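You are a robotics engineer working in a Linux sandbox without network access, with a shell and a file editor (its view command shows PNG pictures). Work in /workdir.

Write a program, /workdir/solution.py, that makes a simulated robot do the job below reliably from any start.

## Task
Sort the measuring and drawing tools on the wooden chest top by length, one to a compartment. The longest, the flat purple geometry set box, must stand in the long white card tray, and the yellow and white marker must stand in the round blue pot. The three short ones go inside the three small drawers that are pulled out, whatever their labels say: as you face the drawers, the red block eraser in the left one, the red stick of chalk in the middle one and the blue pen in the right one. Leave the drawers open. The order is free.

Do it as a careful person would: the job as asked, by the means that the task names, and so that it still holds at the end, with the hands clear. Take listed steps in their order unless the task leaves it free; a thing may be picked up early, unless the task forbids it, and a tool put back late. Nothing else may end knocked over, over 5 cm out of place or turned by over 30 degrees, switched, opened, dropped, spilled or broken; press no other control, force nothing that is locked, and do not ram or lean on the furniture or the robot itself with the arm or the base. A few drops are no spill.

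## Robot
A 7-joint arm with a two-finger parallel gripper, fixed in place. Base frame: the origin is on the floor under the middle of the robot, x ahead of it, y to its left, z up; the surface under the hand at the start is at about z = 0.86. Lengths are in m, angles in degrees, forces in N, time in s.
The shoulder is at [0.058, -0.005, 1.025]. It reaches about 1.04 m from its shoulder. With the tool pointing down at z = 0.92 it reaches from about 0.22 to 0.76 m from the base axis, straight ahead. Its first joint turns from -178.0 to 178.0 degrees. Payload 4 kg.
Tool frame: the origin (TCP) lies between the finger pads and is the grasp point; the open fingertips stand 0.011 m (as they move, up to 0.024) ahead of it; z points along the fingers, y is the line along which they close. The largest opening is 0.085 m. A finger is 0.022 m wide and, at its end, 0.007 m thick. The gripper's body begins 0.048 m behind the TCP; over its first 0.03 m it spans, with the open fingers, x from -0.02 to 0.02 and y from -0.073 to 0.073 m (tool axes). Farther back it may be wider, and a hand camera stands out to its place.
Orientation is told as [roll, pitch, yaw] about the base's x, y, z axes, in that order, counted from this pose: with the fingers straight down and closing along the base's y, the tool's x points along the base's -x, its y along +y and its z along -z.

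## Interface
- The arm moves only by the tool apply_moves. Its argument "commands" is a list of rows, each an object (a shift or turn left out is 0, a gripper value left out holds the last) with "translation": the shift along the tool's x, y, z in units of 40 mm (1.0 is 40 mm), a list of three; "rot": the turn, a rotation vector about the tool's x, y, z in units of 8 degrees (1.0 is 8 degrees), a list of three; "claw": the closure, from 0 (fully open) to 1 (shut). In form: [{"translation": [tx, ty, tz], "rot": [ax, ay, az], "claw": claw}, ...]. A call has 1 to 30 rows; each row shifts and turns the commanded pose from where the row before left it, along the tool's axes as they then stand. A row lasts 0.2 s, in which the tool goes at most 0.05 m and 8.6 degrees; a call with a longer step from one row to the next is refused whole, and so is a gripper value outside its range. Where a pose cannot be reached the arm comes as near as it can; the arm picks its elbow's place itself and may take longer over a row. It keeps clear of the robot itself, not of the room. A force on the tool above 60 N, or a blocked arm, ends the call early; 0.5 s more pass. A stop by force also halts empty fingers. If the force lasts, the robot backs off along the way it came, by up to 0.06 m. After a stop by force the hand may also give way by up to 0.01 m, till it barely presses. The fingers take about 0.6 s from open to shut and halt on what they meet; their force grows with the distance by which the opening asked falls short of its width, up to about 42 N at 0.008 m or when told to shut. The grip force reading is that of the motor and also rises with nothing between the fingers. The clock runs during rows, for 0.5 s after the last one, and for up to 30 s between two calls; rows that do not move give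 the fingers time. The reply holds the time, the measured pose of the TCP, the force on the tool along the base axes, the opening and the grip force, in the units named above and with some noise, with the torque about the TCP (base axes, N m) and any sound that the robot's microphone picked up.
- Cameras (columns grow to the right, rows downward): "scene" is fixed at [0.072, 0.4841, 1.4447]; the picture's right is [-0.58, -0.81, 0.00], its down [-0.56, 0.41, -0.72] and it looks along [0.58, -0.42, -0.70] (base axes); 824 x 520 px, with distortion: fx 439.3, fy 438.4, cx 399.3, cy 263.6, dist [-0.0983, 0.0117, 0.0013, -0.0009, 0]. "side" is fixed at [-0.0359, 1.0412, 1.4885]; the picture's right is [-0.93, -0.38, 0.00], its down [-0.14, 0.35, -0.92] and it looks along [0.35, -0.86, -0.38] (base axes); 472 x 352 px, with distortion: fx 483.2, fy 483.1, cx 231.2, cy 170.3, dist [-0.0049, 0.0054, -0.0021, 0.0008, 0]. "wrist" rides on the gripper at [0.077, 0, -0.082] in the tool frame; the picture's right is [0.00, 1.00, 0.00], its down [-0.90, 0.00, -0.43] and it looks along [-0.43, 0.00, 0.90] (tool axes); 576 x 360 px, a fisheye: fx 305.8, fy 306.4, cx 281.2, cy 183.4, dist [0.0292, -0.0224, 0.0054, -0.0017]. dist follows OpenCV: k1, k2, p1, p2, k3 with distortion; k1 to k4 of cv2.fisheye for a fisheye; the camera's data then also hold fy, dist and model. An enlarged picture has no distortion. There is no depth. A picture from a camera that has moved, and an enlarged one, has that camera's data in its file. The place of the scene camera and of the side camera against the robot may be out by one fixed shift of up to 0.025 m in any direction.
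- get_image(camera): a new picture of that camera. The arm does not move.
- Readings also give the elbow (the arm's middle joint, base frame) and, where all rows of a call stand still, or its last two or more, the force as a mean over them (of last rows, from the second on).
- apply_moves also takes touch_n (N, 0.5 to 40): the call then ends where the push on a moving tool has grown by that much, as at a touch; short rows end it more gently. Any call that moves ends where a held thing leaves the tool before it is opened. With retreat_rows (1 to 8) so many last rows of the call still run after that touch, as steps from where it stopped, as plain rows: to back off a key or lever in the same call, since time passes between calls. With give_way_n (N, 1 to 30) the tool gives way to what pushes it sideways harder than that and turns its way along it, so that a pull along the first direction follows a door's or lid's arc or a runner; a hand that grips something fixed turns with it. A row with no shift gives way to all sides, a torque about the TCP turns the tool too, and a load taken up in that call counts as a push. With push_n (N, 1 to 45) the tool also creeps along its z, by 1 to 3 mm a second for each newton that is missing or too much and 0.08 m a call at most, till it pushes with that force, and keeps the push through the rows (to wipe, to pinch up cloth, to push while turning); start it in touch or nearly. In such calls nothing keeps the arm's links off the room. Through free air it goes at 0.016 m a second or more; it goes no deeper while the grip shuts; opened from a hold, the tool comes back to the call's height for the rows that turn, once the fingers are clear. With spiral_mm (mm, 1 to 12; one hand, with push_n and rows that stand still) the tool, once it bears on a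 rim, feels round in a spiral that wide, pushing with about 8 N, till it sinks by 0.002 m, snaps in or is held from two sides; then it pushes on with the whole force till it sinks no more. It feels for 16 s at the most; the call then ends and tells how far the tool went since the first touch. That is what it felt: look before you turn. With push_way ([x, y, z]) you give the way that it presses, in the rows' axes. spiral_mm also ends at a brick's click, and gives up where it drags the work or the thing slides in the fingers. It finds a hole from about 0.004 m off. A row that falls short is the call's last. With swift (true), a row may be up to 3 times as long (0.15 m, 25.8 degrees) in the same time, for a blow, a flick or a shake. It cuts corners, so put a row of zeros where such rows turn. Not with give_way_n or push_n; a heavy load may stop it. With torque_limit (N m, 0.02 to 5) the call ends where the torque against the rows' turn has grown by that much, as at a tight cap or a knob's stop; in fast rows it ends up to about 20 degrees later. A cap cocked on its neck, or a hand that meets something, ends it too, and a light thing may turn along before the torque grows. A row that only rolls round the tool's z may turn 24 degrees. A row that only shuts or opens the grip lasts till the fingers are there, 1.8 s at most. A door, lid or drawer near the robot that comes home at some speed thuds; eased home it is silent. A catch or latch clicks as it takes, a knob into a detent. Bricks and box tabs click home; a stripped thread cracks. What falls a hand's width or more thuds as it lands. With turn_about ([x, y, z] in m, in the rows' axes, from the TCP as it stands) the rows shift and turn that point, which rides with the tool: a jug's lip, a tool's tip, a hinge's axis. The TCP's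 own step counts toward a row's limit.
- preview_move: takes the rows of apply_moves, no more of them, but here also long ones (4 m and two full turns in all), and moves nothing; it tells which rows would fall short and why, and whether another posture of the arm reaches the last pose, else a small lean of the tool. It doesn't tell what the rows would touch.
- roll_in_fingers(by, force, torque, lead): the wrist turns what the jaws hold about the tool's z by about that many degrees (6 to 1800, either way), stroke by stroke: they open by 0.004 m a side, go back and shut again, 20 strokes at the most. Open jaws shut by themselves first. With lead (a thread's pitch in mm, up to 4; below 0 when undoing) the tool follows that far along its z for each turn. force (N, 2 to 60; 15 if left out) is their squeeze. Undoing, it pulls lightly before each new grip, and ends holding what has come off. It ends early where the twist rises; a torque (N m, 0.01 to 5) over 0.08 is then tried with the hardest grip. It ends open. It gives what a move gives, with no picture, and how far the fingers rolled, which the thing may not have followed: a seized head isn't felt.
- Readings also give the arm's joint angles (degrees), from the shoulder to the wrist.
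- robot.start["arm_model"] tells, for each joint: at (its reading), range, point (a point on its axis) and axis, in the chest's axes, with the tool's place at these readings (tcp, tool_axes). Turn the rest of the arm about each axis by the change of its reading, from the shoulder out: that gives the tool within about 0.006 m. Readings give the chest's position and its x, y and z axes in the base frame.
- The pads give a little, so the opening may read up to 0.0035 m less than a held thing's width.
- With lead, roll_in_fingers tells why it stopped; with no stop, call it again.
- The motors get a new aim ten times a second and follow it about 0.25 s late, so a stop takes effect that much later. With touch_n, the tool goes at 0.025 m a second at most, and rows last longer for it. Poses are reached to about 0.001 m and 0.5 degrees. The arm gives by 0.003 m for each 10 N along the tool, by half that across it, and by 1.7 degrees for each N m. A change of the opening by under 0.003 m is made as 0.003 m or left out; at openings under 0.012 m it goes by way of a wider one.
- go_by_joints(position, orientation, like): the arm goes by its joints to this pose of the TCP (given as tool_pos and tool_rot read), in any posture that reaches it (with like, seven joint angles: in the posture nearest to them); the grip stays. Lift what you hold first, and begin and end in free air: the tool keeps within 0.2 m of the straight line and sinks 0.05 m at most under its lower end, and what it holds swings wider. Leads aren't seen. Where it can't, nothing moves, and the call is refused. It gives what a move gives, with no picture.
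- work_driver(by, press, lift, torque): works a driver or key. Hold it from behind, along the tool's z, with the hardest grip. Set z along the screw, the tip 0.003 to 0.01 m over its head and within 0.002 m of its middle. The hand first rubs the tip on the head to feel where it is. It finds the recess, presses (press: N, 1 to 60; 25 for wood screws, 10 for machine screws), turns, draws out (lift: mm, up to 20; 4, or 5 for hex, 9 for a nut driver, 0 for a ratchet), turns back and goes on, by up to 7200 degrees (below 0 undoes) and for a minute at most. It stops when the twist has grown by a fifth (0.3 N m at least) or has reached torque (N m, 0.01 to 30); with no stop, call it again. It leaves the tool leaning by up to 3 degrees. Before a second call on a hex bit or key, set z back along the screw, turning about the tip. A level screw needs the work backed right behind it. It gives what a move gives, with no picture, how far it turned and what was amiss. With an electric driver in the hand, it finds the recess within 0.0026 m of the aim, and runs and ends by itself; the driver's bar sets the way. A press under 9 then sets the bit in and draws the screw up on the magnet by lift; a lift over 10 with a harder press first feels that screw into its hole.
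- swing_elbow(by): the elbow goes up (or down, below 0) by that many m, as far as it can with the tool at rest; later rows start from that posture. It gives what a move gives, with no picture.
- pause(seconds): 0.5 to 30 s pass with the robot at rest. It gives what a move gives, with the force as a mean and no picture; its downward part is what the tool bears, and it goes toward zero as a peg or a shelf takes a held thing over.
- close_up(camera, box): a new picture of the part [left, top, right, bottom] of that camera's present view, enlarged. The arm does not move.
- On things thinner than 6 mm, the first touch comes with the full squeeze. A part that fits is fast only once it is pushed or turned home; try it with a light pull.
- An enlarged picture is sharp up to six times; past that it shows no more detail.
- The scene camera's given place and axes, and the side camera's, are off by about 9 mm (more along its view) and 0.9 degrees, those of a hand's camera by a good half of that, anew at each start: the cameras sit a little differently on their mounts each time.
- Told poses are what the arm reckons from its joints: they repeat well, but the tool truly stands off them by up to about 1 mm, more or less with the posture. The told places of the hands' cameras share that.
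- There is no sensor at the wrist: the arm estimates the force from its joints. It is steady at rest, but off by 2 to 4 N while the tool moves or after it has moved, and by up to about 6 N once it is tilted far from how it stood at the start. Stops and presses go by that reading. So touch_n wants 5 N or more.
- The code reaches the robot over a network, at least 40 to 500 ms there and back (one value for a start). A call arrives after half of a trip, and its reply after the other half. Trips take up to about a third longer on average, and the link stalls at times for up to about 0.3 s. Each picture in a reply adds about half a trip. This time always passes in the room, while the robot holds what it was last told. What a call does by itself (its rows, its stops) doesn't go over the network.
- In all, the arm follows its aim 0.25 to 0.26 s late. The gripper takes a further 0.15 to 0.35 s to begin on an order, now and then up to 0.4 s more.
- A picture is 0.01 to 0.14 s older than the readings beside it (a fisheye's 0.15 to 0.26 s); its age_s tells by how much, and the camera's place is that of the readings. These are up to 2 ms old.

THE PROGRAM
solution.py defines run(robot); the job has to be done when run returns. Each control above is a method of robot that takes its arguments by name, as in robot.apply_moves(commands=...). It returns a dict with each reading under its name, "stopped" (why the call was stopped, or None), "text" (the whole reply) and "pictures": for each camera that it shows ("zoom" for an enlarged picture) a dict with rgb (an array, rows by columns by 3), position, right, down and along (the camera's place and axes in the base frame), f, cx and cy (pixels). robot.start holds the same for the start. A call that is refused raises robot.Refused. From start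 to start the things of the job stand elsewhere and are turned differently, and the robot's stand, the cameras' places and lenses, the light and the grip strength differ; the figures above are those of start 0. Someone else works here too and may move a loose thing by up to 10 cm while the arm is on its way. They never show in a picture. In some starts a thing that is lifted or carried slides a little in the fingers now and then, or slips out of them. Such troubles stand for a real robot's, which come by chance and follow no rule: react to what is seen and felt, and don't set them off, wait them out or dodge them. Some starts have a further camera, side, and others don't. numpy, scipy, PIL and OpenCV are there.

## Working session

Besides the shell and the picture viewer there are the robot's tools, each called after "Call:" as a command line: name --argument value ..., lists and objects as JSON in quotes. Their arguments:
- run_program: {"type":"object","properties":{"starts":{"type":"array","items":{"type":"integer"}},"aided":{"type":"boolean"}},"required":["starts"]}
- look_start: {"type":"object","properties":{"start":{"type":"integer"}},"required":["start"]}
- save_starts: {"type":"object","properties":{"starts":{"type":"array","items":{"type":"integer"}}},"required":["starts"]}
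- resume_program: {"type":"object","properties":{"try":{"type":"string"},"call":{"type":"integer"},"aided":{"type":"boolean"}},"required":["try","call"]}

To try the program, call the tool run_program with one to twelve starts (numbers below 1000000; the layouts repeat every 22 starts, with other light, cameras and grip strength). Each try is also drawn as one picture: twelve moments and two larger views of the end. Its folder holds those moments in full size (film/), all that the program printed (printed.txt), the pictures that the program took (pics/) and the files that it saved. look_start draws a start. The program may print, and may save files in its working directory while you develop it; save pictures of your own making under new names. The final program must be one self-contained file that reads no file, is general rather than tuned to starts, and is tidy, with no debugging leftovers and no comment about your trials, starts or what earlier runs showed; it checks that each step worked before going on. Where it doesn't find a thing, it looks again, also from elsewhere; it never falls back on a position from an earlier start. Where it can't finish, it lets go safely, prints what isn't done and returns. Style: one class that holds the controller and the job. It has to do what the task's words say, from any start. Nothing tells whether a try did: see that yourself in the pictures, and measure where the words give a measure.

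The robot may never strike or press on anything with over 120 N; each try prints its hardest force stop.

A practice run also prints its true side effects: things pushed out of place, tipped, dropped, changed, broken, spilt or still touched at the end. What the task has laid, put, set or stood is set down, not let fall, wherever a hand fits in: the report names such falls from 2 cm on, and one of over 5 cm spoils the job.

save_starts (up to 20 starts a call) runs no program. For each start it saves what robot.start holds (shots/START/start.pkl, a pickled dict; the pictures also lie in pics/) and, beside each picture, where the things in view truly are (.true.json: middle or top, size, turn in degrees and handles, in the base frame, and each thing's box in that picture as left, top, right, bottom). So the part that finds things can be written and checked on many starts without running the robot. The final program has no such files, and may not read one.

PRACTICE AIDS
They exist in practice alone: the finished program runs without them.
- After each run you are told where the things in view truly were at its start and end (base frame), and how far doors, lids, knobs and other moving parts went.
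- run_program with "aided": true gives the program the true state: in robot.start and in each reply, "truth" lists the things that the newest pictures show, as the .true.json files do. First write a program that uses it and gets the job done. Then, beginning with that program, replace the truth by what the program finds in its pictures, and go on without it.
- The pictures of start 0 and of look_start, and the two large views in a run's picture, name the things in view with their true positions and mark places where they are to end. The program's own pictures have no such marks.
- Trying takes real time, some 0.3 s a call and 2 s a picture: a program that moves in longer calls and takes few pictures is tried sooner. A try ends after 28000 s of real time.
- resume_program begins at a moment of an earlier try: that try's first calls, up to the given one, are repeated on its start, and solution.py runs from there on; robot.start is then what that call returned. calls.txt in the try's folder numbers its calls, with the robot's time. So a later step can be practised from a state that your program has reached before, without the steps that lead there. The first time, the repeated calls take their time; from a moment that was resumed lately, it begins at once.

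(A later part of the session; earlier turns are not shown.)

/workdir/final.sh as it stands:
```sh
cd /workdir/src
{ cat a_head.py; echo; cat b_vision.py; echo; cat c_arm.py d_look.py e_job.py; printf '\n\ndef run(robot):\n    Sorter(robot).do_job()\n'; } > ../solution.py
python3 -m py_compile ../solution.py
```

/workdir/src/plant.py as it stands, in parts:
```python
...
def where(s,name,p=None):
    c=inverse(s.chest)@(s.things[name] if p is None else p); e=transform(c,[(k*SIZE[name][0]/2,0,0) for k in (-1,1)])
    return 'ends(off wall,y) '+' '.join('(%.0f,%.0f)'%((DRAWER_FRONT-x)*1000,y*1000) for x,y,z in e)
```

Call:
run_program --starts '[5,2,19]' --aided true

```text
start 5: the program ran to its end; ended at 1489 s after 579 calls; force stops 0; side effects: none; picture: runs/038_start5/film.png
truly, at the start (base frame, m): geometry set middle [0.587, -0.049, 0.872], turned 45.0 degrees; display tray middle [0.699, 0.108, 0.895], turned -50.0 degrees; red chalk middle [0.448, 0.178, 0.865], turned 44.0 degrees; red pompom drawer top [0.508, 0.392, 0.871], turned -45.0 degrees; red eraser middle [0.329, 0.343, 0.865], turned 32.0 degrees; red eraser drawer top [0.42, 0.48, 0.871], turned -45.0 degrees; marker middle [0.206, 0.385, 0.866], turned 31.0 degrees; blue pen pot middle [0.165, 0.56, 0.91], turned -52.0 degrees; blue pen middle [0.313, 0.245, 0.864], turned 28.0 degrees; red chalk drawer top [0.597, 0.304, 0.871], turned -45.0 degrees; pink pompom drawer middle [0.577, 0.461, 1.188], slid to 0.0 (shut 0.0, open 0.12); pink chalk drawer middle [0.666, 0.373, 1.188], slid to 0.0 (shut 0.0, open 0.12); white pompom drawer middle [0.577, 0.461, 1.263], slid to 0.0 (shut 0.0, open 0.12); yellow pompom drawer middle [0.577, 0.461, 1.113], slid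 to 0.0 (shut 0.0, open 0.12); white chalk drawer middle [0.666, 0.373, 1.263], slid to 0.0 (shut 0.0, open 0.12); yellow chalk drawer middle [0.666, 0.373, 1.113], slid to 0.0 (shut 0.0, open 0.12)
truly, at the end (base frame, m): geometry set middle [0.587, -0.049, 0.872], turned 45.0 degrees; display tray middle [0.699, 0.108, 0.895], turned -50.0 degrees; red chalk middle [0.489, 0.374, 0.876], turned 134.0 degrees; red pompom drawer top [0.509, 0.392, 0.871], turned -45.0 degrees; red eraser middle [0.403, 0.46, 0.877], turned -45.0 degrees; red eraser drawer top [0.421, 0.481, 0.871], turned -45.0 degrees; marker middle [0.163, 0.566, 0.939], turned -49.0 degrees; blue pen pot middle [0.165, 0.56, 0.91], turned -52.0 degrees; blue pen middle [0.589, 0.31, 0.876], turned -21.0 degrees; red chalk drawer top [0.597, 0.304, 0.871], turned -45.0 degrees; pink eraser drawer middle [0.489, 0.549, 1.188], slid to 0.0 (shut 0.0, open 0.12); white eraser drawer middle [0.489, 0.549, 1.263], slid to 0.0 (shut 0.0, open 0.12); yellow eraser drawer middle [0.489, 0.549, 1.113], slid to 0.0 (shut 0.0, open 0.12); pink pompom drawer middle [0.577, 0.461, 1.188], slid to 0.0 (shut 0.0, open 0.12); white pompom drawer middle [0.577, 0.461, 1.263], slid to 0.0 (shut 0.0, open 0.12); black eraser drawer middle [0.489, 0.549, 1.338], slid to 0.0 (shut 0.0, open 0.12)
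truly, parts that move: pink pompom drawer slides from 0 (shut) to 120 (open) mm: 0 at the start, 0 to 0 on the way, 0 at the end; pink chalk drawer slides from 0 (shut) to 120 (open) mm: 0 at the start, 0 to 0 on the way, 0 at the end; white pompom drawer slides from 0 (shut) to 120 (open) mm: 0 at the start, 0 to 0 on the way, 0 at the end; yellow pompom drawer slides from 0 (shut) to 120 (open) mm: 0 at the start, 0 to 0 on the way, 0 at the end; white chalk drawer slides from 0 (shut) to 120 (open) mm: 0 at the start, 0 to 0 on the way, 0 at the end; yellow chalk drawer slides from 0 (shut) to 120 (open) mm: 0 at the start, 0 to 0 on the way, 0 at the end; green chalk drawer slides from 0 (shut) to 120 (open) mm: 0 at the start, 0 to 0 on the way, 0 at the end; yellow magnet drawer slides from 0 (shut) to 120 (open) mm: 0 at the start, 0 to 0 on the way, 0 at the end

start 2: the program crashed; ended at 504 s after 180 calls; force stops 0; side effects: none; picture: runs/038_start2/film.png
truly, at the start (base frame, m): geometry set middle [0.622, -0.014, 0.872], turned 45.0 degrees; display tray middle [0.804, 0.056, 0.895], turned -123.0 degrees; red chalk middle [0.493, 0.22, 0.865], turned -129.0 degrees; red pompom drawer top [0.544, 0.427, 0.871], turned -45.0 degrees; red eraser middle [0.443, 0.337, 0.865], turned -163.0 degrees; red eraser drawer top [0.455, 0.516, 0.871], turned -45.0 degrees; marker middle [0.335, 0.361, 0.866], turned -23.0 degrees; blue pen pot middle [0.206, 0.459, 0.91], turned 134.0 degrees; blue pen middle [0.369, 0.214, 0.864], turned -134.0 degrees; red chalk drawer top [0.632, 0.339, 0.871], turned -45.0 degrees; pink eraser drawer middle [0.524, 0.585, 1.188], slid to 0.0 (shut 0.0, open 0.12); pink pompom drawer middle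 [0.613, 0.496, 1.188], slid to 0.0 (shut 0.0, open 0.12); white eraser drawer middle [0.524, 0.585, 1.263], slid to 0.0 (shut 0.0, open 0.12); white pompom drawer middle [0.613, 0.496, 1.263], slid to 0.0 (shut 0.0, open 0.12); yellow eraser drawer middle [0.524, 0.585, 1.113], slid to 0.0 (shut 0.0, open 0.12); yellow pompom drawer middle [0.613, 0.496, 1.113], slid to 0.0 (shut 0.0, open 0.12)
truly, at the end (base frame, m): geometry set middle [0.622, -0.014, 0.872], turned 45.0 degrees; display tray middle [0.804, 0.056, 0.895], turned -123.0 degrees; red chalk middle [0.484, 0.274, 0.865], turned -149.0 degrees; red pompom drawer top [0.544, 0.427, 0.871], turned -45.0 degrees; red eraser middle [0.429, 0.49, 0.877], turned -45.0 degrees; marker middle [0.335, 0.361, 0.866], turned -23.0 degrees; blue pen pot middle [0.206, 0.459, 0.91], turned 134.0 degrees; blue pen middle [0.369, 0.214, 0.864], turned -134.0 degrees; red chalk drawer top [0.632, 0.339, 0.871], turned -45.0 degrees; red pompom drawer middle [0.528, 0.412, 0.888], slid to 0.12 (shut 0.0, open 0.12); red chalk drawer middle [0.616, 0.323, 0.888], slid to 0.12 (shut 0.0, open 0.12); red eraser drawer middle [0.439, 0.5, 0.888], slid to 0.12 (shut 0.0, open 0.12); blue pompom drawer middle [0.613, 0.496, 0.963], slid to 0.0 (shut 0.0, open 0.12); blue chalk drawer middle [0.701, 0.408, 0.963], slid to 0.0 (shut 0.0, open 0.12); green pompom drawer middle [0.613, 0.496, 1.038], slid to 0.0 (shut 0.0, open 0.12); green chalk drawer middle [0.701, 0.408, 1.038], slid to 0.0 (shut 0.0, open 0.12)
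truly, parts that move: pink eraser drawer slides from 0 (shut) to 120 (open) mm: 0 at the start, 0 to 0 on the way, 0 at the end; pink pompom drawer slides from 0 (shut) to 120 (open) mm: 0 at the start, 0 to 0 on the way, 0 at the end; white eraser drawer slides from 0 (shut) to 120 (open) mm: 0 at the start, 0 to 0 on the way, 0 at the end; white pompom drawer slides from 0 (shut) to 120 (open) mm: 0 at the start, 0 to 0 on the way, 0 at the end; yellow eraser drawer slides from 0 (shut) to 120 (open) mm: 0 at the start, 0 to 0 on the way, 0 at the end; yellow pompom drawer slides from 0 (shut) to 120 (open) mm: 0 at the start, 0 to 0 on the way, 0 at the end; pink chalk drawer slides from 0 (shut) to 120 (open) mm: 0 at the start, 0 to 0 on the way, 0 at the end; white chalk drawer slides from 0 (shut) to 120 (open) mm: 0 at the start, 0 to 0 on the way, 0 at the end
Traceback (most recent call last):
  File "solution.py", line 1686, in run
    robot=Spy(robot); robot.S=Planter(robot); robot.truth(robot.start); robot.S.do_job()
                                                                        ~~~~~~~~~~~~~~^^
  File "solution.py", line 1561, in do_job
    self.sort(name)
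    ~~~~~~~~~^^^^^^
  File "solution.py", line 1676, in sort
    try: plant(s,name,0.0,y,yaw)
         ~~~~~^^^^^^^^^^^^^^^^^^
  File "solution.py", line 1652, in plant
    assert s.put(paths,0.016); break
           ~~~~~^^^^^^^^^^^^^
  File "solution.py", line 1614, in put
    def put(s,paths,l): s.snap('put'); r=super().put(paths,l); L('@ put',r); return r
                                         ~~~~~~~~~~~^^^^^^^^^
  File "solution.py", line 1458, in put
    plan = self.choose(self.put_plans(name, self.in_hand, paths), 20)
  File "solution.py", line 837, in choose
    for count, plan in enumerate(sorted(plans, key=lambda plan: plan.cost)):
                                 ~~~~~~^^^^^^^^^^^^^^^^^^^^^^^^^^^^^^^^^^^
  File "solution.py", line 1440, in put_plans
    width = grip_width(name, in_hand)
  File "solution.py", line 208, in grip_width
    return np.abs(in_hand[1, :3]) @ SIZE[name]
                                    ~~~~^^^^^^
KeyError: None

start 19: the program ran to its end; ended at 1850 s after 656 calls; force stops 0; side effects: none; picture: runs/038_start19/film.png
truly, at the start (base frame, m): geometry set middle [0.622, -0.014, 0.872], turned 45.0 degrees; display tray middle [0.766, 0.11, 0.895], turned -43.0 degrees; red chalk middle [0.49, 0.222, 0.865], turned -60.0 degrees; red pompom drawer top [0.544, 0.427, 0.871], turned -45.0 degrees; red eraser middle [0.387, 0.371, 0.865], turned -51.0 degrees; marker middle [0.103, 0.461, 0.866], turned 26.0 degrees; blue pen pot middle [0.283, 0.504, 0.91], turned 134.0 degrees; blue pen middle [0.357, 0.231, 0.864], turned 129.0 degrees; red chalk drawer top [0.632, 0.339, 0.871], turned -45.0 degrees
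truly, at the end (base frame, m): geometry set middle [0.622, -0.014, 0.872], turned 45.0 degrees; display tray middle [0.766, 0.11, 0.895], turned -43.0 degrees; red chalk middle [0.523, 0.409, 0.876], turned 134.0 degrees; red pompom drawer top [0.544, 0.428, 0.871], turned -45.0 degrees; red eraser middle [0.427, 0.49, 0.877], turned -45.0 degrees; red eraser drawer top [0.455, 0.516, 0.871], turned -45.0 degrees; marker middle [0.267, 0.521, 0.938], turned 179.0 degrees; blue pen pot middle [0.283, 0.504, 0.91], turned 134.0 degrees; blue pen middle [0.622, 0.342, 0.876], turned -20.0 degrees; red chalk drawer top [0.632, 0.339, 0.871], turned -45.0 degrees; pink eraser drawer middle [0.524, 0.585, 1.188], slid to 0.0 (shut 0.0, open 0.12); white eraser drawer middle [0.524, 0.585, 1.263], slid to 0.0 (shut 0.0, open 0.12); pink pompom drawer middle [0.613, 0.496, 1.188], slid to 0.0 (shut 0.0, open 0.12); yellow eraser drawer middle [0.524, 0.585, 1.113], slid to 0.0 (shut 0.0, open 0.12); white pompom drawer middle [0.613, 0.496, 1.263], slid to 0.0 (shut 0.0, open 0.12); yellow pompom drawer middle [0.613, 0.496, 1.113], slid to 0.0 (shut 0.0, open 0.12)
truly, parts that move: yellow chalk drawer slides from 0 (shut) to 120 (open) mm: 0 at the start, 0 to 0 on the way, 0 at the end; pink chalk drawer slides from 0 (shut) to 120 (open) mm: 0 at the start, 0 to 0 on the way, 0 at the end; yellow magnet drawer slides from 0 (shut) to 120 (open) mm: 0 at the start, 0 to 0 on the way, 0 at the end; green chalk drawer slides from 0 (shut) to 120 (open) mm: 0 at the start, 0 to 0 on the way, 0 at the end; pink magnet drawer slides from 0 (shut) to 120 (open) mm: 0 at the start, 0 to 0 on the way, 0 at the end; green magnet drawer slides from 0 (shut) to 120 (open) mm: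 0 at the start, 0 to 0 on the way, 0 at the end; white chalk drawer slides from 0 (shut) to 120 (open) mm: 0 at the start, 0 to 0 on the way, 0 at the end; red chalk drawer slides from 0 (shut) to 120 (open) mm: 120 at the start, 120 to 120 on the way, 120 at the end
Trying again: the eraser slipped out of the fingers.
Trying again: the pen slipped out of the fingers.
Trying again: the pen slipped out of the fingers.
```

```bash
cd /workdir && sh final.sh; for d in runs/038_*; do echo $d; grep -h "^RES\|^plant\|^PRINT\|T red [a-z]* drawer" $d/log.txt | sed 's/ends(off wall,y)//; s/^RES//; s/  */ /g' | cut -c1-100 | tr '\n' ';' | sed 's/True;/True\n/g'; done
```

```text
runs/038_start19
 planted eraser (14,-1) (26,37); roll 29 (39,-15) (65,16); grasp 1.6 open 44;PRINT Trying again: the eraser slipped out of the fingers.; grasp 0.0 open 56; sorted eraser True
 planted chalk (8,24) (7,94); roll 11 (14,95) (16,25); roll 20 (33,95) (33,25); grasp 3.9 open 85; grasp 0.0 open 44; sorted chalk True
 planted pen (7,117) (10,-23); roll 11 (22,-23) (19,117); roll 29 (62,117) (60,-23); grasp 2.8 open 45; grasp 0.0 open 43;PRINT Trying again: the pen slipped out of the fingers.; grasp 0.0 open 43;PRINT Trying again: the pen slipped out of the fingers.; grasp 0.0 open 43; sorted pen True
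plant the marker slipped out of the fingers; planted marker (9,45) (9,-105); roll 11 (14,-105) (14,45); roll 29 (47,46) (76,-101); grasp 0.3 open 35; sorted marker True
runs/038_start2
 planted eraser (12,-49) (15,-9); roll 20 (16,-49) (19,-9); roll 29 (64,-52) (64,-12); grasp 1.5 open 44; sorted eraser True
plant the chalk slipped out of the fingers;runs/038_start5
 planted eraser (11,116) (11,76); roll 20 (15,117) (15,77); roll 20 (67,203) (66,163); grasp 0.8 open 44; sorted eraser True
 planted chalk (7,105) (6,35); roll 11 (20,34) (20,104); roll 29 (60,104) (60,34); grasp 1.8 open 32; sorted chalk True
 planted pen (6,168) (6,28); roll 11 (18,28) (18,168); roll 29 (42,168) (73,32); grasp 0.4 open 43; sorted pen True
plant the marker slipped out of the fingers;plant the marker slipped out of the fingers;plant the marker slipped out of the fingers; planted marker (8,-9) (8,141); roll 11 (31,142) (31,-8); roll 29 (74,-9) (74,141); grasp 0.3 open 35; sorted marker True
```

```bash
cd /workdir && wc -l solution.py && awk 'length>120' solution.py | head && cp solution.py final_v3.py && ls && cat final.sh
```

```text
1572 solution.py
__pycache__
dev
final.sh
final_v1.py
final_v2.py
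final_v3.py
mk.sh
pics
runs
shots
solution.py
src
src_v1
src_v2
start0
viz
cd /workdir/src
{ cat a_head.py; echo; cat b_vision.py; echo; cat c_arm.py d_look.py e_job.py; printf '\n\ndef run(robot):\n    Sorter(robot).do_job()\n'; } > ../solution.py
python3 -m py_compile ../solution.py
```

```bash
cd /workdir && sed -n 1,420p solution.py
```

```text
"""Sorts five measuring and drawing tools into a tray, a pot and three open drawers.

Poses are 4 x 4 matrices in the base frame; lengths are in m and angles in degrees.
A thing's frame lies at its middle, with x along its length and z up as it rests.
The chest's frame lies on its top, at the foot of the drawer wall and in the middle
of the three open drawers: x points into the wall, y to the left and z up.
"""
import itertools
from types import SimpleNamespace

import cv2
import numpy as np
from scipy import ndimage
from scipy.optimize import least_squares, minimize
from scipy.spatial.transform import Rotation

BOX, MARKER, PEN, CHALK, ERASER = "geometry set", "marker", "pen", "chalk", "eraser"
TRAY, POT, REEL = "tray", "pot", "thread reel"
SIZE = {BOX: np.array([0.2, 0.11, 0.025]), TRAY: np.array([0.2, 0.11, 0.07]),
        POT: np.array([0.08, 0.08, 0.1]), REEL: np.array([0.028, 0.028, 0.036]),
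        MARKER: np.array([0.15, 0.013, 0.012]), PEN: np.array([0.14, 0.009, 0.009]),
        CHALK: np.array([0.07, 0.01, 0.01]), ERASER: np.array([0.04, 0.022, 0.011])}
COLOUR = {BOX: "purple", MARKER: "yellow", PEN: "blue", CHALK: "red", ERASER: "red",
          TRAY: "grey", POT: "blue", REEL: "green"}
THIN = (ERASER, CHALK, PEN, MARKER)
TOOLS = (*THIN, BOX)
DRAWER_OF = {ERASER: 1, CHALK: 0, PEN: -1}  # columns to the left of the middle drawer
HOLDER_OF = {BOX: TRAY, MARKER: POT}
HOLDER_FLOOR, HOLDER_WALL = 0.004, 0.005
SQUEEZE = {BOX: 0.004, MARKER: 0.008, PEN: 0.007, CHALK: 0.005, ERASER: 0.017}  # firm, but not crushing
PEN_BODY = 0.13  # its length less the point
OVERHANG = 0.038  # how far the box must stand out over the edge for a finger to get under it
PULL_OPENING = 0.06  # the spread of the fingertips that slide it there
RUN_UP = 0.012  # how far behind a thing the fingers come down to push it
ROLL_TILT = 13  # how they lean to roll a thin thing away from a wall
ROLL_SLOPE = np.sin(np.radians(ROLL_TILT))
ATTEMPTS, ROUNDS = 8, 3

# The furniture, in the chest's frame.
TOP_HEIGHT, FRONT_EDGE, TOP_HALF_LENGTH = 0.86, -0.352, 0.75
COLUMN, ROW, FIRST_SHELF = 0.125, 0.075, 0.0025
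DRAWER_FRONT, DRAWER_BACK, DRAWER_WIDTH = -0.12, 0.043, 0.1
DRAWER_FLOOR, DRAWER_RIM, DRAWER_PLATE = 0.01, 0.074, 0.007
HANDLE_REACH = 0.019

# The robot.
MAX_OPENING, PAD_HALF_WIDTH = 0.085, 0.011
EASY_REACH = 0.72
ROW_SHIFT, ROW_TURN = 0.04, 8.0
ELBOW_UP = ((-110, -38, -140, 0, -175, -175, -175), (115, 110, 140, 175, 175, 175, 175))  # the joints' ranges in use
MAST = (-0.055, 0.18)  # where the post of the scene camera stands
CAMERA_PLACE, CAMERA_PITCH = (0.077, 0.0, -0.082), -25.5
DOWN = np.diag([-1.0, 1.0, -1.0, 1.0])

CORNERS = np.array(list(itertools.product((-0.5, 0.5), repeat=3)))
inverse = np.linalg.inv
norm = np.linalg.norm


# ---------------------------------------------------------------- geometry

def shift(x=0.0, y=0.0, z=0.0):
    pose = np.eye(4)
    pose[:3, 3] = x, y, z
    return pose


def turn(axes, angles):
    pose = np.eye(4)
    pose[:3, :3] = Rotation.from_euler(axes, angles, degrees=True).as_matrix()
    return pose


def transform(pose, points):
    return np.asarray(points, float) @ pose[:3, :3].T + pose[:3, 3]


def heading(vector):
    return np.degrees(np.arctan2(vector[1], vector[0]))


def roll_pitch_yaw(pose):
    yaw = heading(pose[:3, 0])
    rest = turn("z", -yaw) @ pose
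    return [float(angle) for angle in (heading((rest[1, 1], -rest[1, 2])), heading((rest[0, 0], -rest[2, 0])), yaw)]


def difference(a, b):
    """The shift and the rotation vector from pose a to pose b, along a's axes."""
    step = inverse(a) @ b
    return step[:3, 3], Rotation.from_matrix(step[:3, :3]).as_rotvec(degrees=True)


def subdivide(poses, length, angle):
    """The path through the poses, in steps of at most that length and angle."""
    path = [poses[0]]
    for a, b in zip(poses, poses[1:]):
        offset, rotation = difference(a, b)
        count = int(np.ceil(max(norm(offset) / length, norm(rotation) / angle, 1e-6)))
        for part in np.arange(1, count + 1) / count:
            step = shift(*(offset * part))
            step[:3, :3] = Rotation.from_rotvec(rotation * part, degrees=True).as_matrix()
            path.append(a @ step)
    return path


def lowest(name, pose):
    return transform(pose, CORNERS * SIZE[name])[:, 2].min()


def solid(pose, size, radius=0.0, wall=None):
    """A cuboid; radius rounds its upright edges and wall makes a tube of it."""
    return SimpleNamespace(into=inverse(pose), half=np.asarray(size) / 2, radius=radius, wall=wall)


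def slab(frame, xs, ys, zs, wall=None):
    spans = np.array([xs, ys, zs])
    return solid(frame @ shift(*spans.mean(1)), spans[:, 1] - spans[:, 0], wall=wall)


def outside(a, b):
    """The signed distance from the overlap of two shapes that cross at right angles."""
    return np.hypot(np.maximum(a, 0), np.maximum(b, 0)) + np.minimum(np.maximum(a, b), 0)


def clearance(centres, radii, solids):
    """The least gap between each set of balls and the solids."""
    least = np.full(centres.shape[:-2], np.inf)
    for body in solids:
        gap = np.abs(transform(body.into, centres)) - body.half
        flat = outside(gap[..., 0] + body.radius, gap[..., 1] + body.radius) - body.radius
        if body.wall:
            flat = np.abs(flat + body.wall / 2) - body.wall / 2
        least = np.minimum(least, (outside(flat, gap[..., 2]) - radii).min(-1))
    return least


def carry_balls(poses, balls):
    poses = np.asarray(poses)
    return balls[:, :3] @ poses[:, :3, :3].transpose(0, 2, 1) + poses[:, None, :3, 3]


def tip_reach(opening):
    """How far the fingertips stand ahead of the TCP."""
    return np.sqrt(0.057 ** 2 - (opening / 2 - 0.0063) ** 2) - 0.033


def fingertips(yaw, tilt, opening):
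    """The tool's pose, so turned and tilted, with its fingertips standing on the origin."""
    rise = PAD_HALF_WIDTH * abs(np.sin(np.radians(tilt)))
    return shift(z=rise) @ turn("ZY", (yaw, -tilt)) @ shift(z=tip_reach(opening)) @ DOWN


def hand_balls(opening):
    """Balls (x, y, z, radius) that fill the hand and its cameras, in the tool frame."""
    pad, tip = opening / 2, tip_reach(opening)
    swing = np.radians(39 - 46 * opening / MAX_OPENING)
    knuckle = (0.031 + 0.03 * np.cos(swing), -0.0855 + 0.03 * np.sin(swing))
    outer, inner = (pad + 0.023, tip - 0.054), (pad + 0.008, tip - 0.045)
    links = [((0.0075, pad + 0.0035, tip - 0.0035, 0.0035), (0.005, pad + 0.007, tip - 0.036, 0.007), 6),
             ((0.006, *inner, 0.008), (0.006, *outer, 0.009), 3),
             ((0.007, *outer, 0.009), (0.007, *knuckle, 0.009), 4),
             ((0.012, *inner, 0.008), (0.012, 0.013, -0.075, 0.008), 5),
             ((0.0, 0.008, -0.068, 0.02), (0.0, 0.024, -0.068, 0.02), 2),
             ((0.012, 0.018, -0.09, 0.022), (0.012, 0.018, -0.09, 0.022), 1)]
    quarter = np.vstack([np.linspace(*link) for link in links])
    body = [(0, 0, z, 0.041) for z in (-0.115, -0.145, -0.18, -0.215, -0.25)]
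    plug = [(-0.049, y, z, 0.013) for y in (-0.01, 0.01) for z in (-0.099, -0.113, -0.127)]
    camera = [(0.083, y, -0.1, 0.021) for y in (-0.012, 0.012)] + [(0.055, 0, -0.12, 0.018)]
    module = [(0.06, y, -0.152, 0.021) for y in (-0.033, 0, 0.033)]
    mirrored = [quarter * (x, y, 1, 1) for x in (-1, 1) for y in (-1, 1)]
    return np.unique(np.vstack(mirrored + [body, plug, camera, module]), axis=0)


def thing_balls(name, pose):
    size = SIZE[name]
    radius = size[2] / 2
    grids = [np.linspace(radius - side / 2, side / 2 - radius, round(side / size[2])) for side in size]
    balls = [(*point, radius) for point in transform(pose, list(itertools.product(*grids)))]
    if name in (BOX, ERASER):
        balls += [(*point, 0.0) for point in transform(pose, CORNERS * size)]
    return np.array(balls)


def along(point, direction):
    """The pose at the point whose x points that way and whose y is level."""
    rise = heading((norm(direction[:2]), direction[2]))
    return shift(*point) @ turn("ZY", (heading(direction), -rise))


def poised(name, frame, yaw, pitch):
    """The thing's pose, so turned, with its lowest point at the frame's height; the box is on edge."""
    stance = turn("ZYX", (yaw, pitch, 90 if name == BOX else 0))
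    return frame @ shift(z=-lowest(name, stance)) @ stance


def tightness(room):
    """The cost of passing with so little room."""
    return 3 * max(0.0, 1 - room / 0.015) ** 2


def dip(heights):
    """How far each row of the tool's heights sinks below both its ends, and below the tall things' tops."""
    return np.minimum(heights[..., [0, -1]].min(-1), TOP_HEIGHT + 0.16) - heights.min(-1)


def grip_width(name, in_hand):
    return np.abs(in_hand[1, :3]) @ SIZE[name]


def pinch(name, offset, tilt, cost, skew=0):
    """A grip on a thin thing, with the fingertips just over its underside.

    A grip holds the tool's pose in the thing's frame, the gap that the thing needs between
    the fingers, and its pose in the tool frame once they have shut. Skewed pads turn the
    thing into line as they shut; at a right angle they take it by its ends.
    """
    length, width, height = SIZE[name]
    lean, twist = np.radians([abs(tilt), abs(skew)])
    depth = (height / 2 - 0.001 - PAD_HALF_WIDTH * np.sin(lean)) / np.cos(lean)
    tool = turn("y", -tilt) @ DOWN @ shift(z=depth - tip_reach(length if skew == 90 else width))
    if skew == 90:
        pose = turn("z", skew) @ shift(offset) @ tool
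        return SimpleNamespace(pose=pose, gap=length, in_hand=inverse(pose), cost=cost)
    return SimpleNamespace(pose=shift(offset) @ turn("z", skew) @ tool, in_hand=inverse(shift(offset) @ tool),
                           gap=(width + 2 * PAD_HALF_WIDTH * np.sin(twist)) / np.cos(twist), cost=cost)


def edge_grip(x, y, angle, cost):
    """A grip on the box, with the pads on its two faces at (x, y)."""
    pose = shift(x, y) @ turn("ZX", (-angle, 90)) @ shift(z=-0.01)
    return SimpleNamespace(pose=pose, gap=SIZE[BOX][2], in_hand=inverse(pose), cost=cost)


def good_grips(name):
    """Grips with which the thing can go straight into its compartment, the best one first."""
    if name == BOX:
        return [edge_grip(0.04, 0.037, angle, angle / 20) for angle in (0, 12, 25)]
    offsets, tilts = {ERASER: ((0,), (12, 4, 20, 30)),
                      CHALK: ((0, -0.012), (12, 4, 20, 30)),
                      PEN: ((-0.01, -0.02, -0.03, 0), (32, 26, 20, 15)),
                      MARKER: ((-0.04, -0.05), (30, 40, 20, 10, 0))}[name]
    return [pinch(name, offset, tilt, 20 * abs(offset - offsets[0]) + abs(tilt - tilts[0]) / 15)
            for offset in offsets for tilt in tilts]


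def other_grips(name):
    """Grips for a thing that is hard to get at; it may have to be laid aside and taken anew."""
    if name == BOX:
        sides = [(x, 0.037, angle) for x in (0.02, 0.05, 0.08) for angle in (-20, 0, 20, 40)]
        ends = [(0.082, y, angle) for y in (0, 0.035) for angle in (60, 90, 120)]
        return [edge_grip(*spot, 2 + 10 * spot[0]) for spot in sides + ends]
    length = SIZE[name][0]
    grips = [pinch(name, part * length, tilt, 2 + 3 * abs(part) + abs(tilt - 15) / 30 + abs(skew) / 60, skew)
             for part in np.linspace(-0.39, 0.39, 7) for tilt in (-30, -15, 0, 15, 30, 45, 60)
             for skew in ((0,) if name == ERASER or abs(tilt) > 15 else (0, -30, 30, -50, 50))]
    if length < MAX_OPENING:
        most = 45 if name == ERASER else 24
        grips += [pinch(name, offset, tilt, 2 + 100 * abs(offset) + abs(tilt) / 40, 90)
                  for offset in (0, -0.005, 0.005) for tilt in np.linspace(-most, most, 7)]
    return grips


# ---------------------------------------------------------------- pictures

def hue_saturation_value(rgb):
    smooth = cv2.GaussianBlur(rgb.astype(np.float32) / 255, (0, 0), 0.8)
    return cv2.split(cv2.cvtColor(smooth, cv2.COLOR_RGB2HSV))


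def white_balance(rgb):
    """The gains that give the wood in the picture its usual colour."""
    hue, saturation, value = hue_saturation_value(rgb)
    wood = (np.abs(hue - 32) < 10) & (np.abs(saturation - 0.5) < 0.16) & (value > 0.15)
    if wood.sum() < 2000:
        return np.ones(3)
    return np.array([105, 80, 52]) / np.median(rgb[wood], axis=0)


def colour_masks(rgb):
    hue, saturation, value = hue_saturation_value(rgb)
    bands = {"red": (338, 374, 0.52), "wood": (17, 42, 0.3), "yellow": (40, 66, 0.62),
             "green": (80, 165, 0.38), "blue": (195, 238, 0.25), "navy": (195, 228, 0.25),
             "purple": (248, 325, 0.11)}
    masks = {colour: ((hue - low) % 360 < high - low) & (saturation > least) & (saturation * value > 0.03)
             for colour, (low, high, least) in bands.items()}
    masks["wood"] &= ~masks["yellow"]
    masks["grey"] = (saturation <= 0.3) & (value > 0.05) & ~masks["purple"]
    masks["dark"] = value <= 0.05
    return masks


def make_view(picture, gains):
    """The picture without distortion, as colour masks, with its camera's pose and lens."""
    height, width = picture["rgb"].shape[:2]
    focal, distortion = picture["f"], np.array(picture.get("dist", np.zeros(5)), float)
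    lens = np.array([[focal, 0, picture["cx"]], [0, picture.get("fy", focal), picture["cy"]], [0, 0, 1]])
    fisheye = picture.get("model") == "fisheye"
    size = (int(width * 1.5), int(height * 1.55)) if fisheye else (width, height)
    ideal = np.array([[focal, 0, size[0] / 2], [0, focal, size[1] / 2], [0, 0, 1]])
    maps = (cv2.fisheye if fisheye else cv2).initUndistortRectifyMap(
        lens, distortion, np.eye(3), ideal, size, cv2.CV_32FC1)
    rgb = cv2.remap(picture["rgb"], *maps, cv2.INTER_LINEAR, borderMode=cv2.BORDER_REPLICATE) * gains
    valid = (maps[0] > 0) & (maps[0] < width - 1) & (maps[1] > 0) & (maps[1] < height - 1)
    told = shift(*picture["position"])
    told[:3, :3] = np.column_stack([picture["right"], picture["down"], picture["along"]])
    masks = {colour: mask & valid for colour, mask in colour_masks(rgb).items()}
    return SimpleNamespace(told=told, pose=told, focal=focal, centre=ideal[:2, 2], rgb=rgb,
                           masks=masks, valid=valid, drawers=np.zeros_like(valid), sums={})


def project(view, points):
    local = (points - view.pose[:3, 3]) @ view.pose[:3, :3]
    return view.centre + view.focal * local[..., :2] / np.maximum(local[..., 2:], 0.005)


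def sample(view, image, points):
    """The image's values where the points appear; 0 outside it."""
    pixels = project(view, points)
    return ndimage.map_coordinates(image, [pixels[..., 1], pixels[..., 0]], order=0)


def on_plane(view, pixels, frame, axis, level):
    """Where the pixels' rays meet the plane at that level of the frame's axis, in that frame."""
    camera = inverse(frame) @ view.pose
    rays = ((pixels - view.centre) / view.focal) @ camera[:3, :2].T + camera[:3, 2]
    reach = (level - camera[axis, 3]) / (rays[..., axis] + 1e-9)
    return camera[:3, 3] + rays * np.where(reach > 0, reach, 1e3)[..., None]


def pixels_of(mask, most=None):
    pixels = np.argwhere(mask)[:, ::-1].astype(float)
    return pixels[::len(pixels) // most + 1] if most else pixels


def nudged(pose, change):
    """The pose after a shift and a turn (a rotation vector) along its own axes."""
    step = shift(*change[:3])
    step[:3, :3] = Rotation.from_rotvec(change[3:], degrees=True).as_matrix()
    return pose @ step


def share(mask, size):
    """The mask's share of the square round each pixel."""
    return cv2.blur(mask.astype(np.float32), (size, size))


def frame_pixels(view, most):
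    """Pixels of the thin blue lines between the grey fronts of the small drawers."""
    masks = view.masks
    return pixels_of(masks["navy"] & (share(masks["grey"], 21) > 0.4) & (share(masks["wood"], 21) < 0.03), most)


def rough_wall(views):
    """A frame at the foot of the wall on which the blue lines form the drawers' grid."""
    yaws, distances = np.arange(-100, 101, 1.0), np.arange(0.42, 0.95, 0.006)
    scores = np.zeros((len(yaws), len(distances)))
    for view in views:
        pixels = frame_pixels(view, 500)
        for row, yaw in enumerate(yaws):
            points = on_plane(view, pixels, shift(z=TOP_HEIGHT) @ turn("z", yaw), 0, distances[:, None])
            y, z = points[..., 1].astype(np.float32), points[..., 2].astype(np.float32)
            on_wall = (np.abs(y) < 1) & (z > 0) & (z < 0.7)
            for phase in (y / COLUMN, z / ROW):
                waves = [np.hypot(*[(wave(2 * np.pi * rate * phase) * on_wall).sum(1) for wave in (np.cos, np.sin)])
                         for rate in (1, 2, 0.5, 1.5)]
                scores[row] += waves[0] + waves[1] - waves[2] - waves[3]
    row, column = np.unravel_index(scores.argmax(), scores.shape)
    return turn("z", yaws[row]) @ shift(distances[column], 0, TOP_HEIGHT)


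def outline(view, points):
    """The corners of the points' convex outline in the view."""
    pixels = np.clip(project(view, points), -1e4, 1e4)
    return cv2.convexHull(pixels.astype(np.float32))[:, 0]


def off_grid(values, pitch):
    return (values + pitch / 2) % pitch - pitch / 2


def fit_wall(views, wall):
    """The wall's frame, at the middle of a column, and the hand camera's mounting error."""
    pixels = [frame_pixels(view, 2500) for view in views]
    spread = np.array([0.03, 0.1, 3, 0.004, 0.004, 0.004, 0.5, 0.5, 0.5])

    def unpack(values):
        values = values * spread
        return wall @ shift(*values[:2]) @ turn("z", values[2]), nudged(np.eye(4), values[3:])

    def misses(values):
        frame, mounting = unpack(values)
        result = []
        for view, found in zip(views, pixels):
            view.pose = view.told @ mounting
            _, y, z = on_plane(view, found, frame, 0, DRAWER_PLATE / 2).T
            across, up = off_grid(y - COLUMN / 2, COLUMN), off_grid(z - FIRST_SHELF, ROW)
            result.append(np.where(np.abs(across) < np.abs(up), across, up))
        return np.concatenate(result)

    for index, view in enumerate(views):
        points = transform(wall, on_plane(view, pixels[index], wall, 0, 0))
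        pixels[index] = pixels[index][norm(points - view.pose[:3, 3], axis=1) < 0.55]
    guesses = [np.r_[x, y, yaw, np.zeros(6)] / spread for x in np.arange(-0.015, 0.016, 0.005)
               for y in np.arange(-COLUMN / 2, COLUMN / 2, 0.005) for yaw in (-1.5, 0, 1.5)]
    values = min(guesses, key=lambda guess: np.minimum(np.abs(misses(guess)), 0.015).mean())
    for scale in (0.012, 0.008):
        values = least_squares(lambda v: np.r_[misses(v), np.tile(v, 100) * 0.002], values,
                               loss="arctan", f_scale=scale).x
    fits = np.mean(np.abs(misses(values)) < 0.005) > 0.75
    return unpack(values) if fits else None


def open_drawers(views, wall):
    """The chest's frame, from the three neighbouring fronts that stand out over the wood."""
    columns = np.arange(-5, 6) * COLUMN

    def wood_share(xs, ys, z):
        points = np.array([[(x, column + y, z) for x in xs for y in ys] for column in columns])
        points = transform(wall, points)
```

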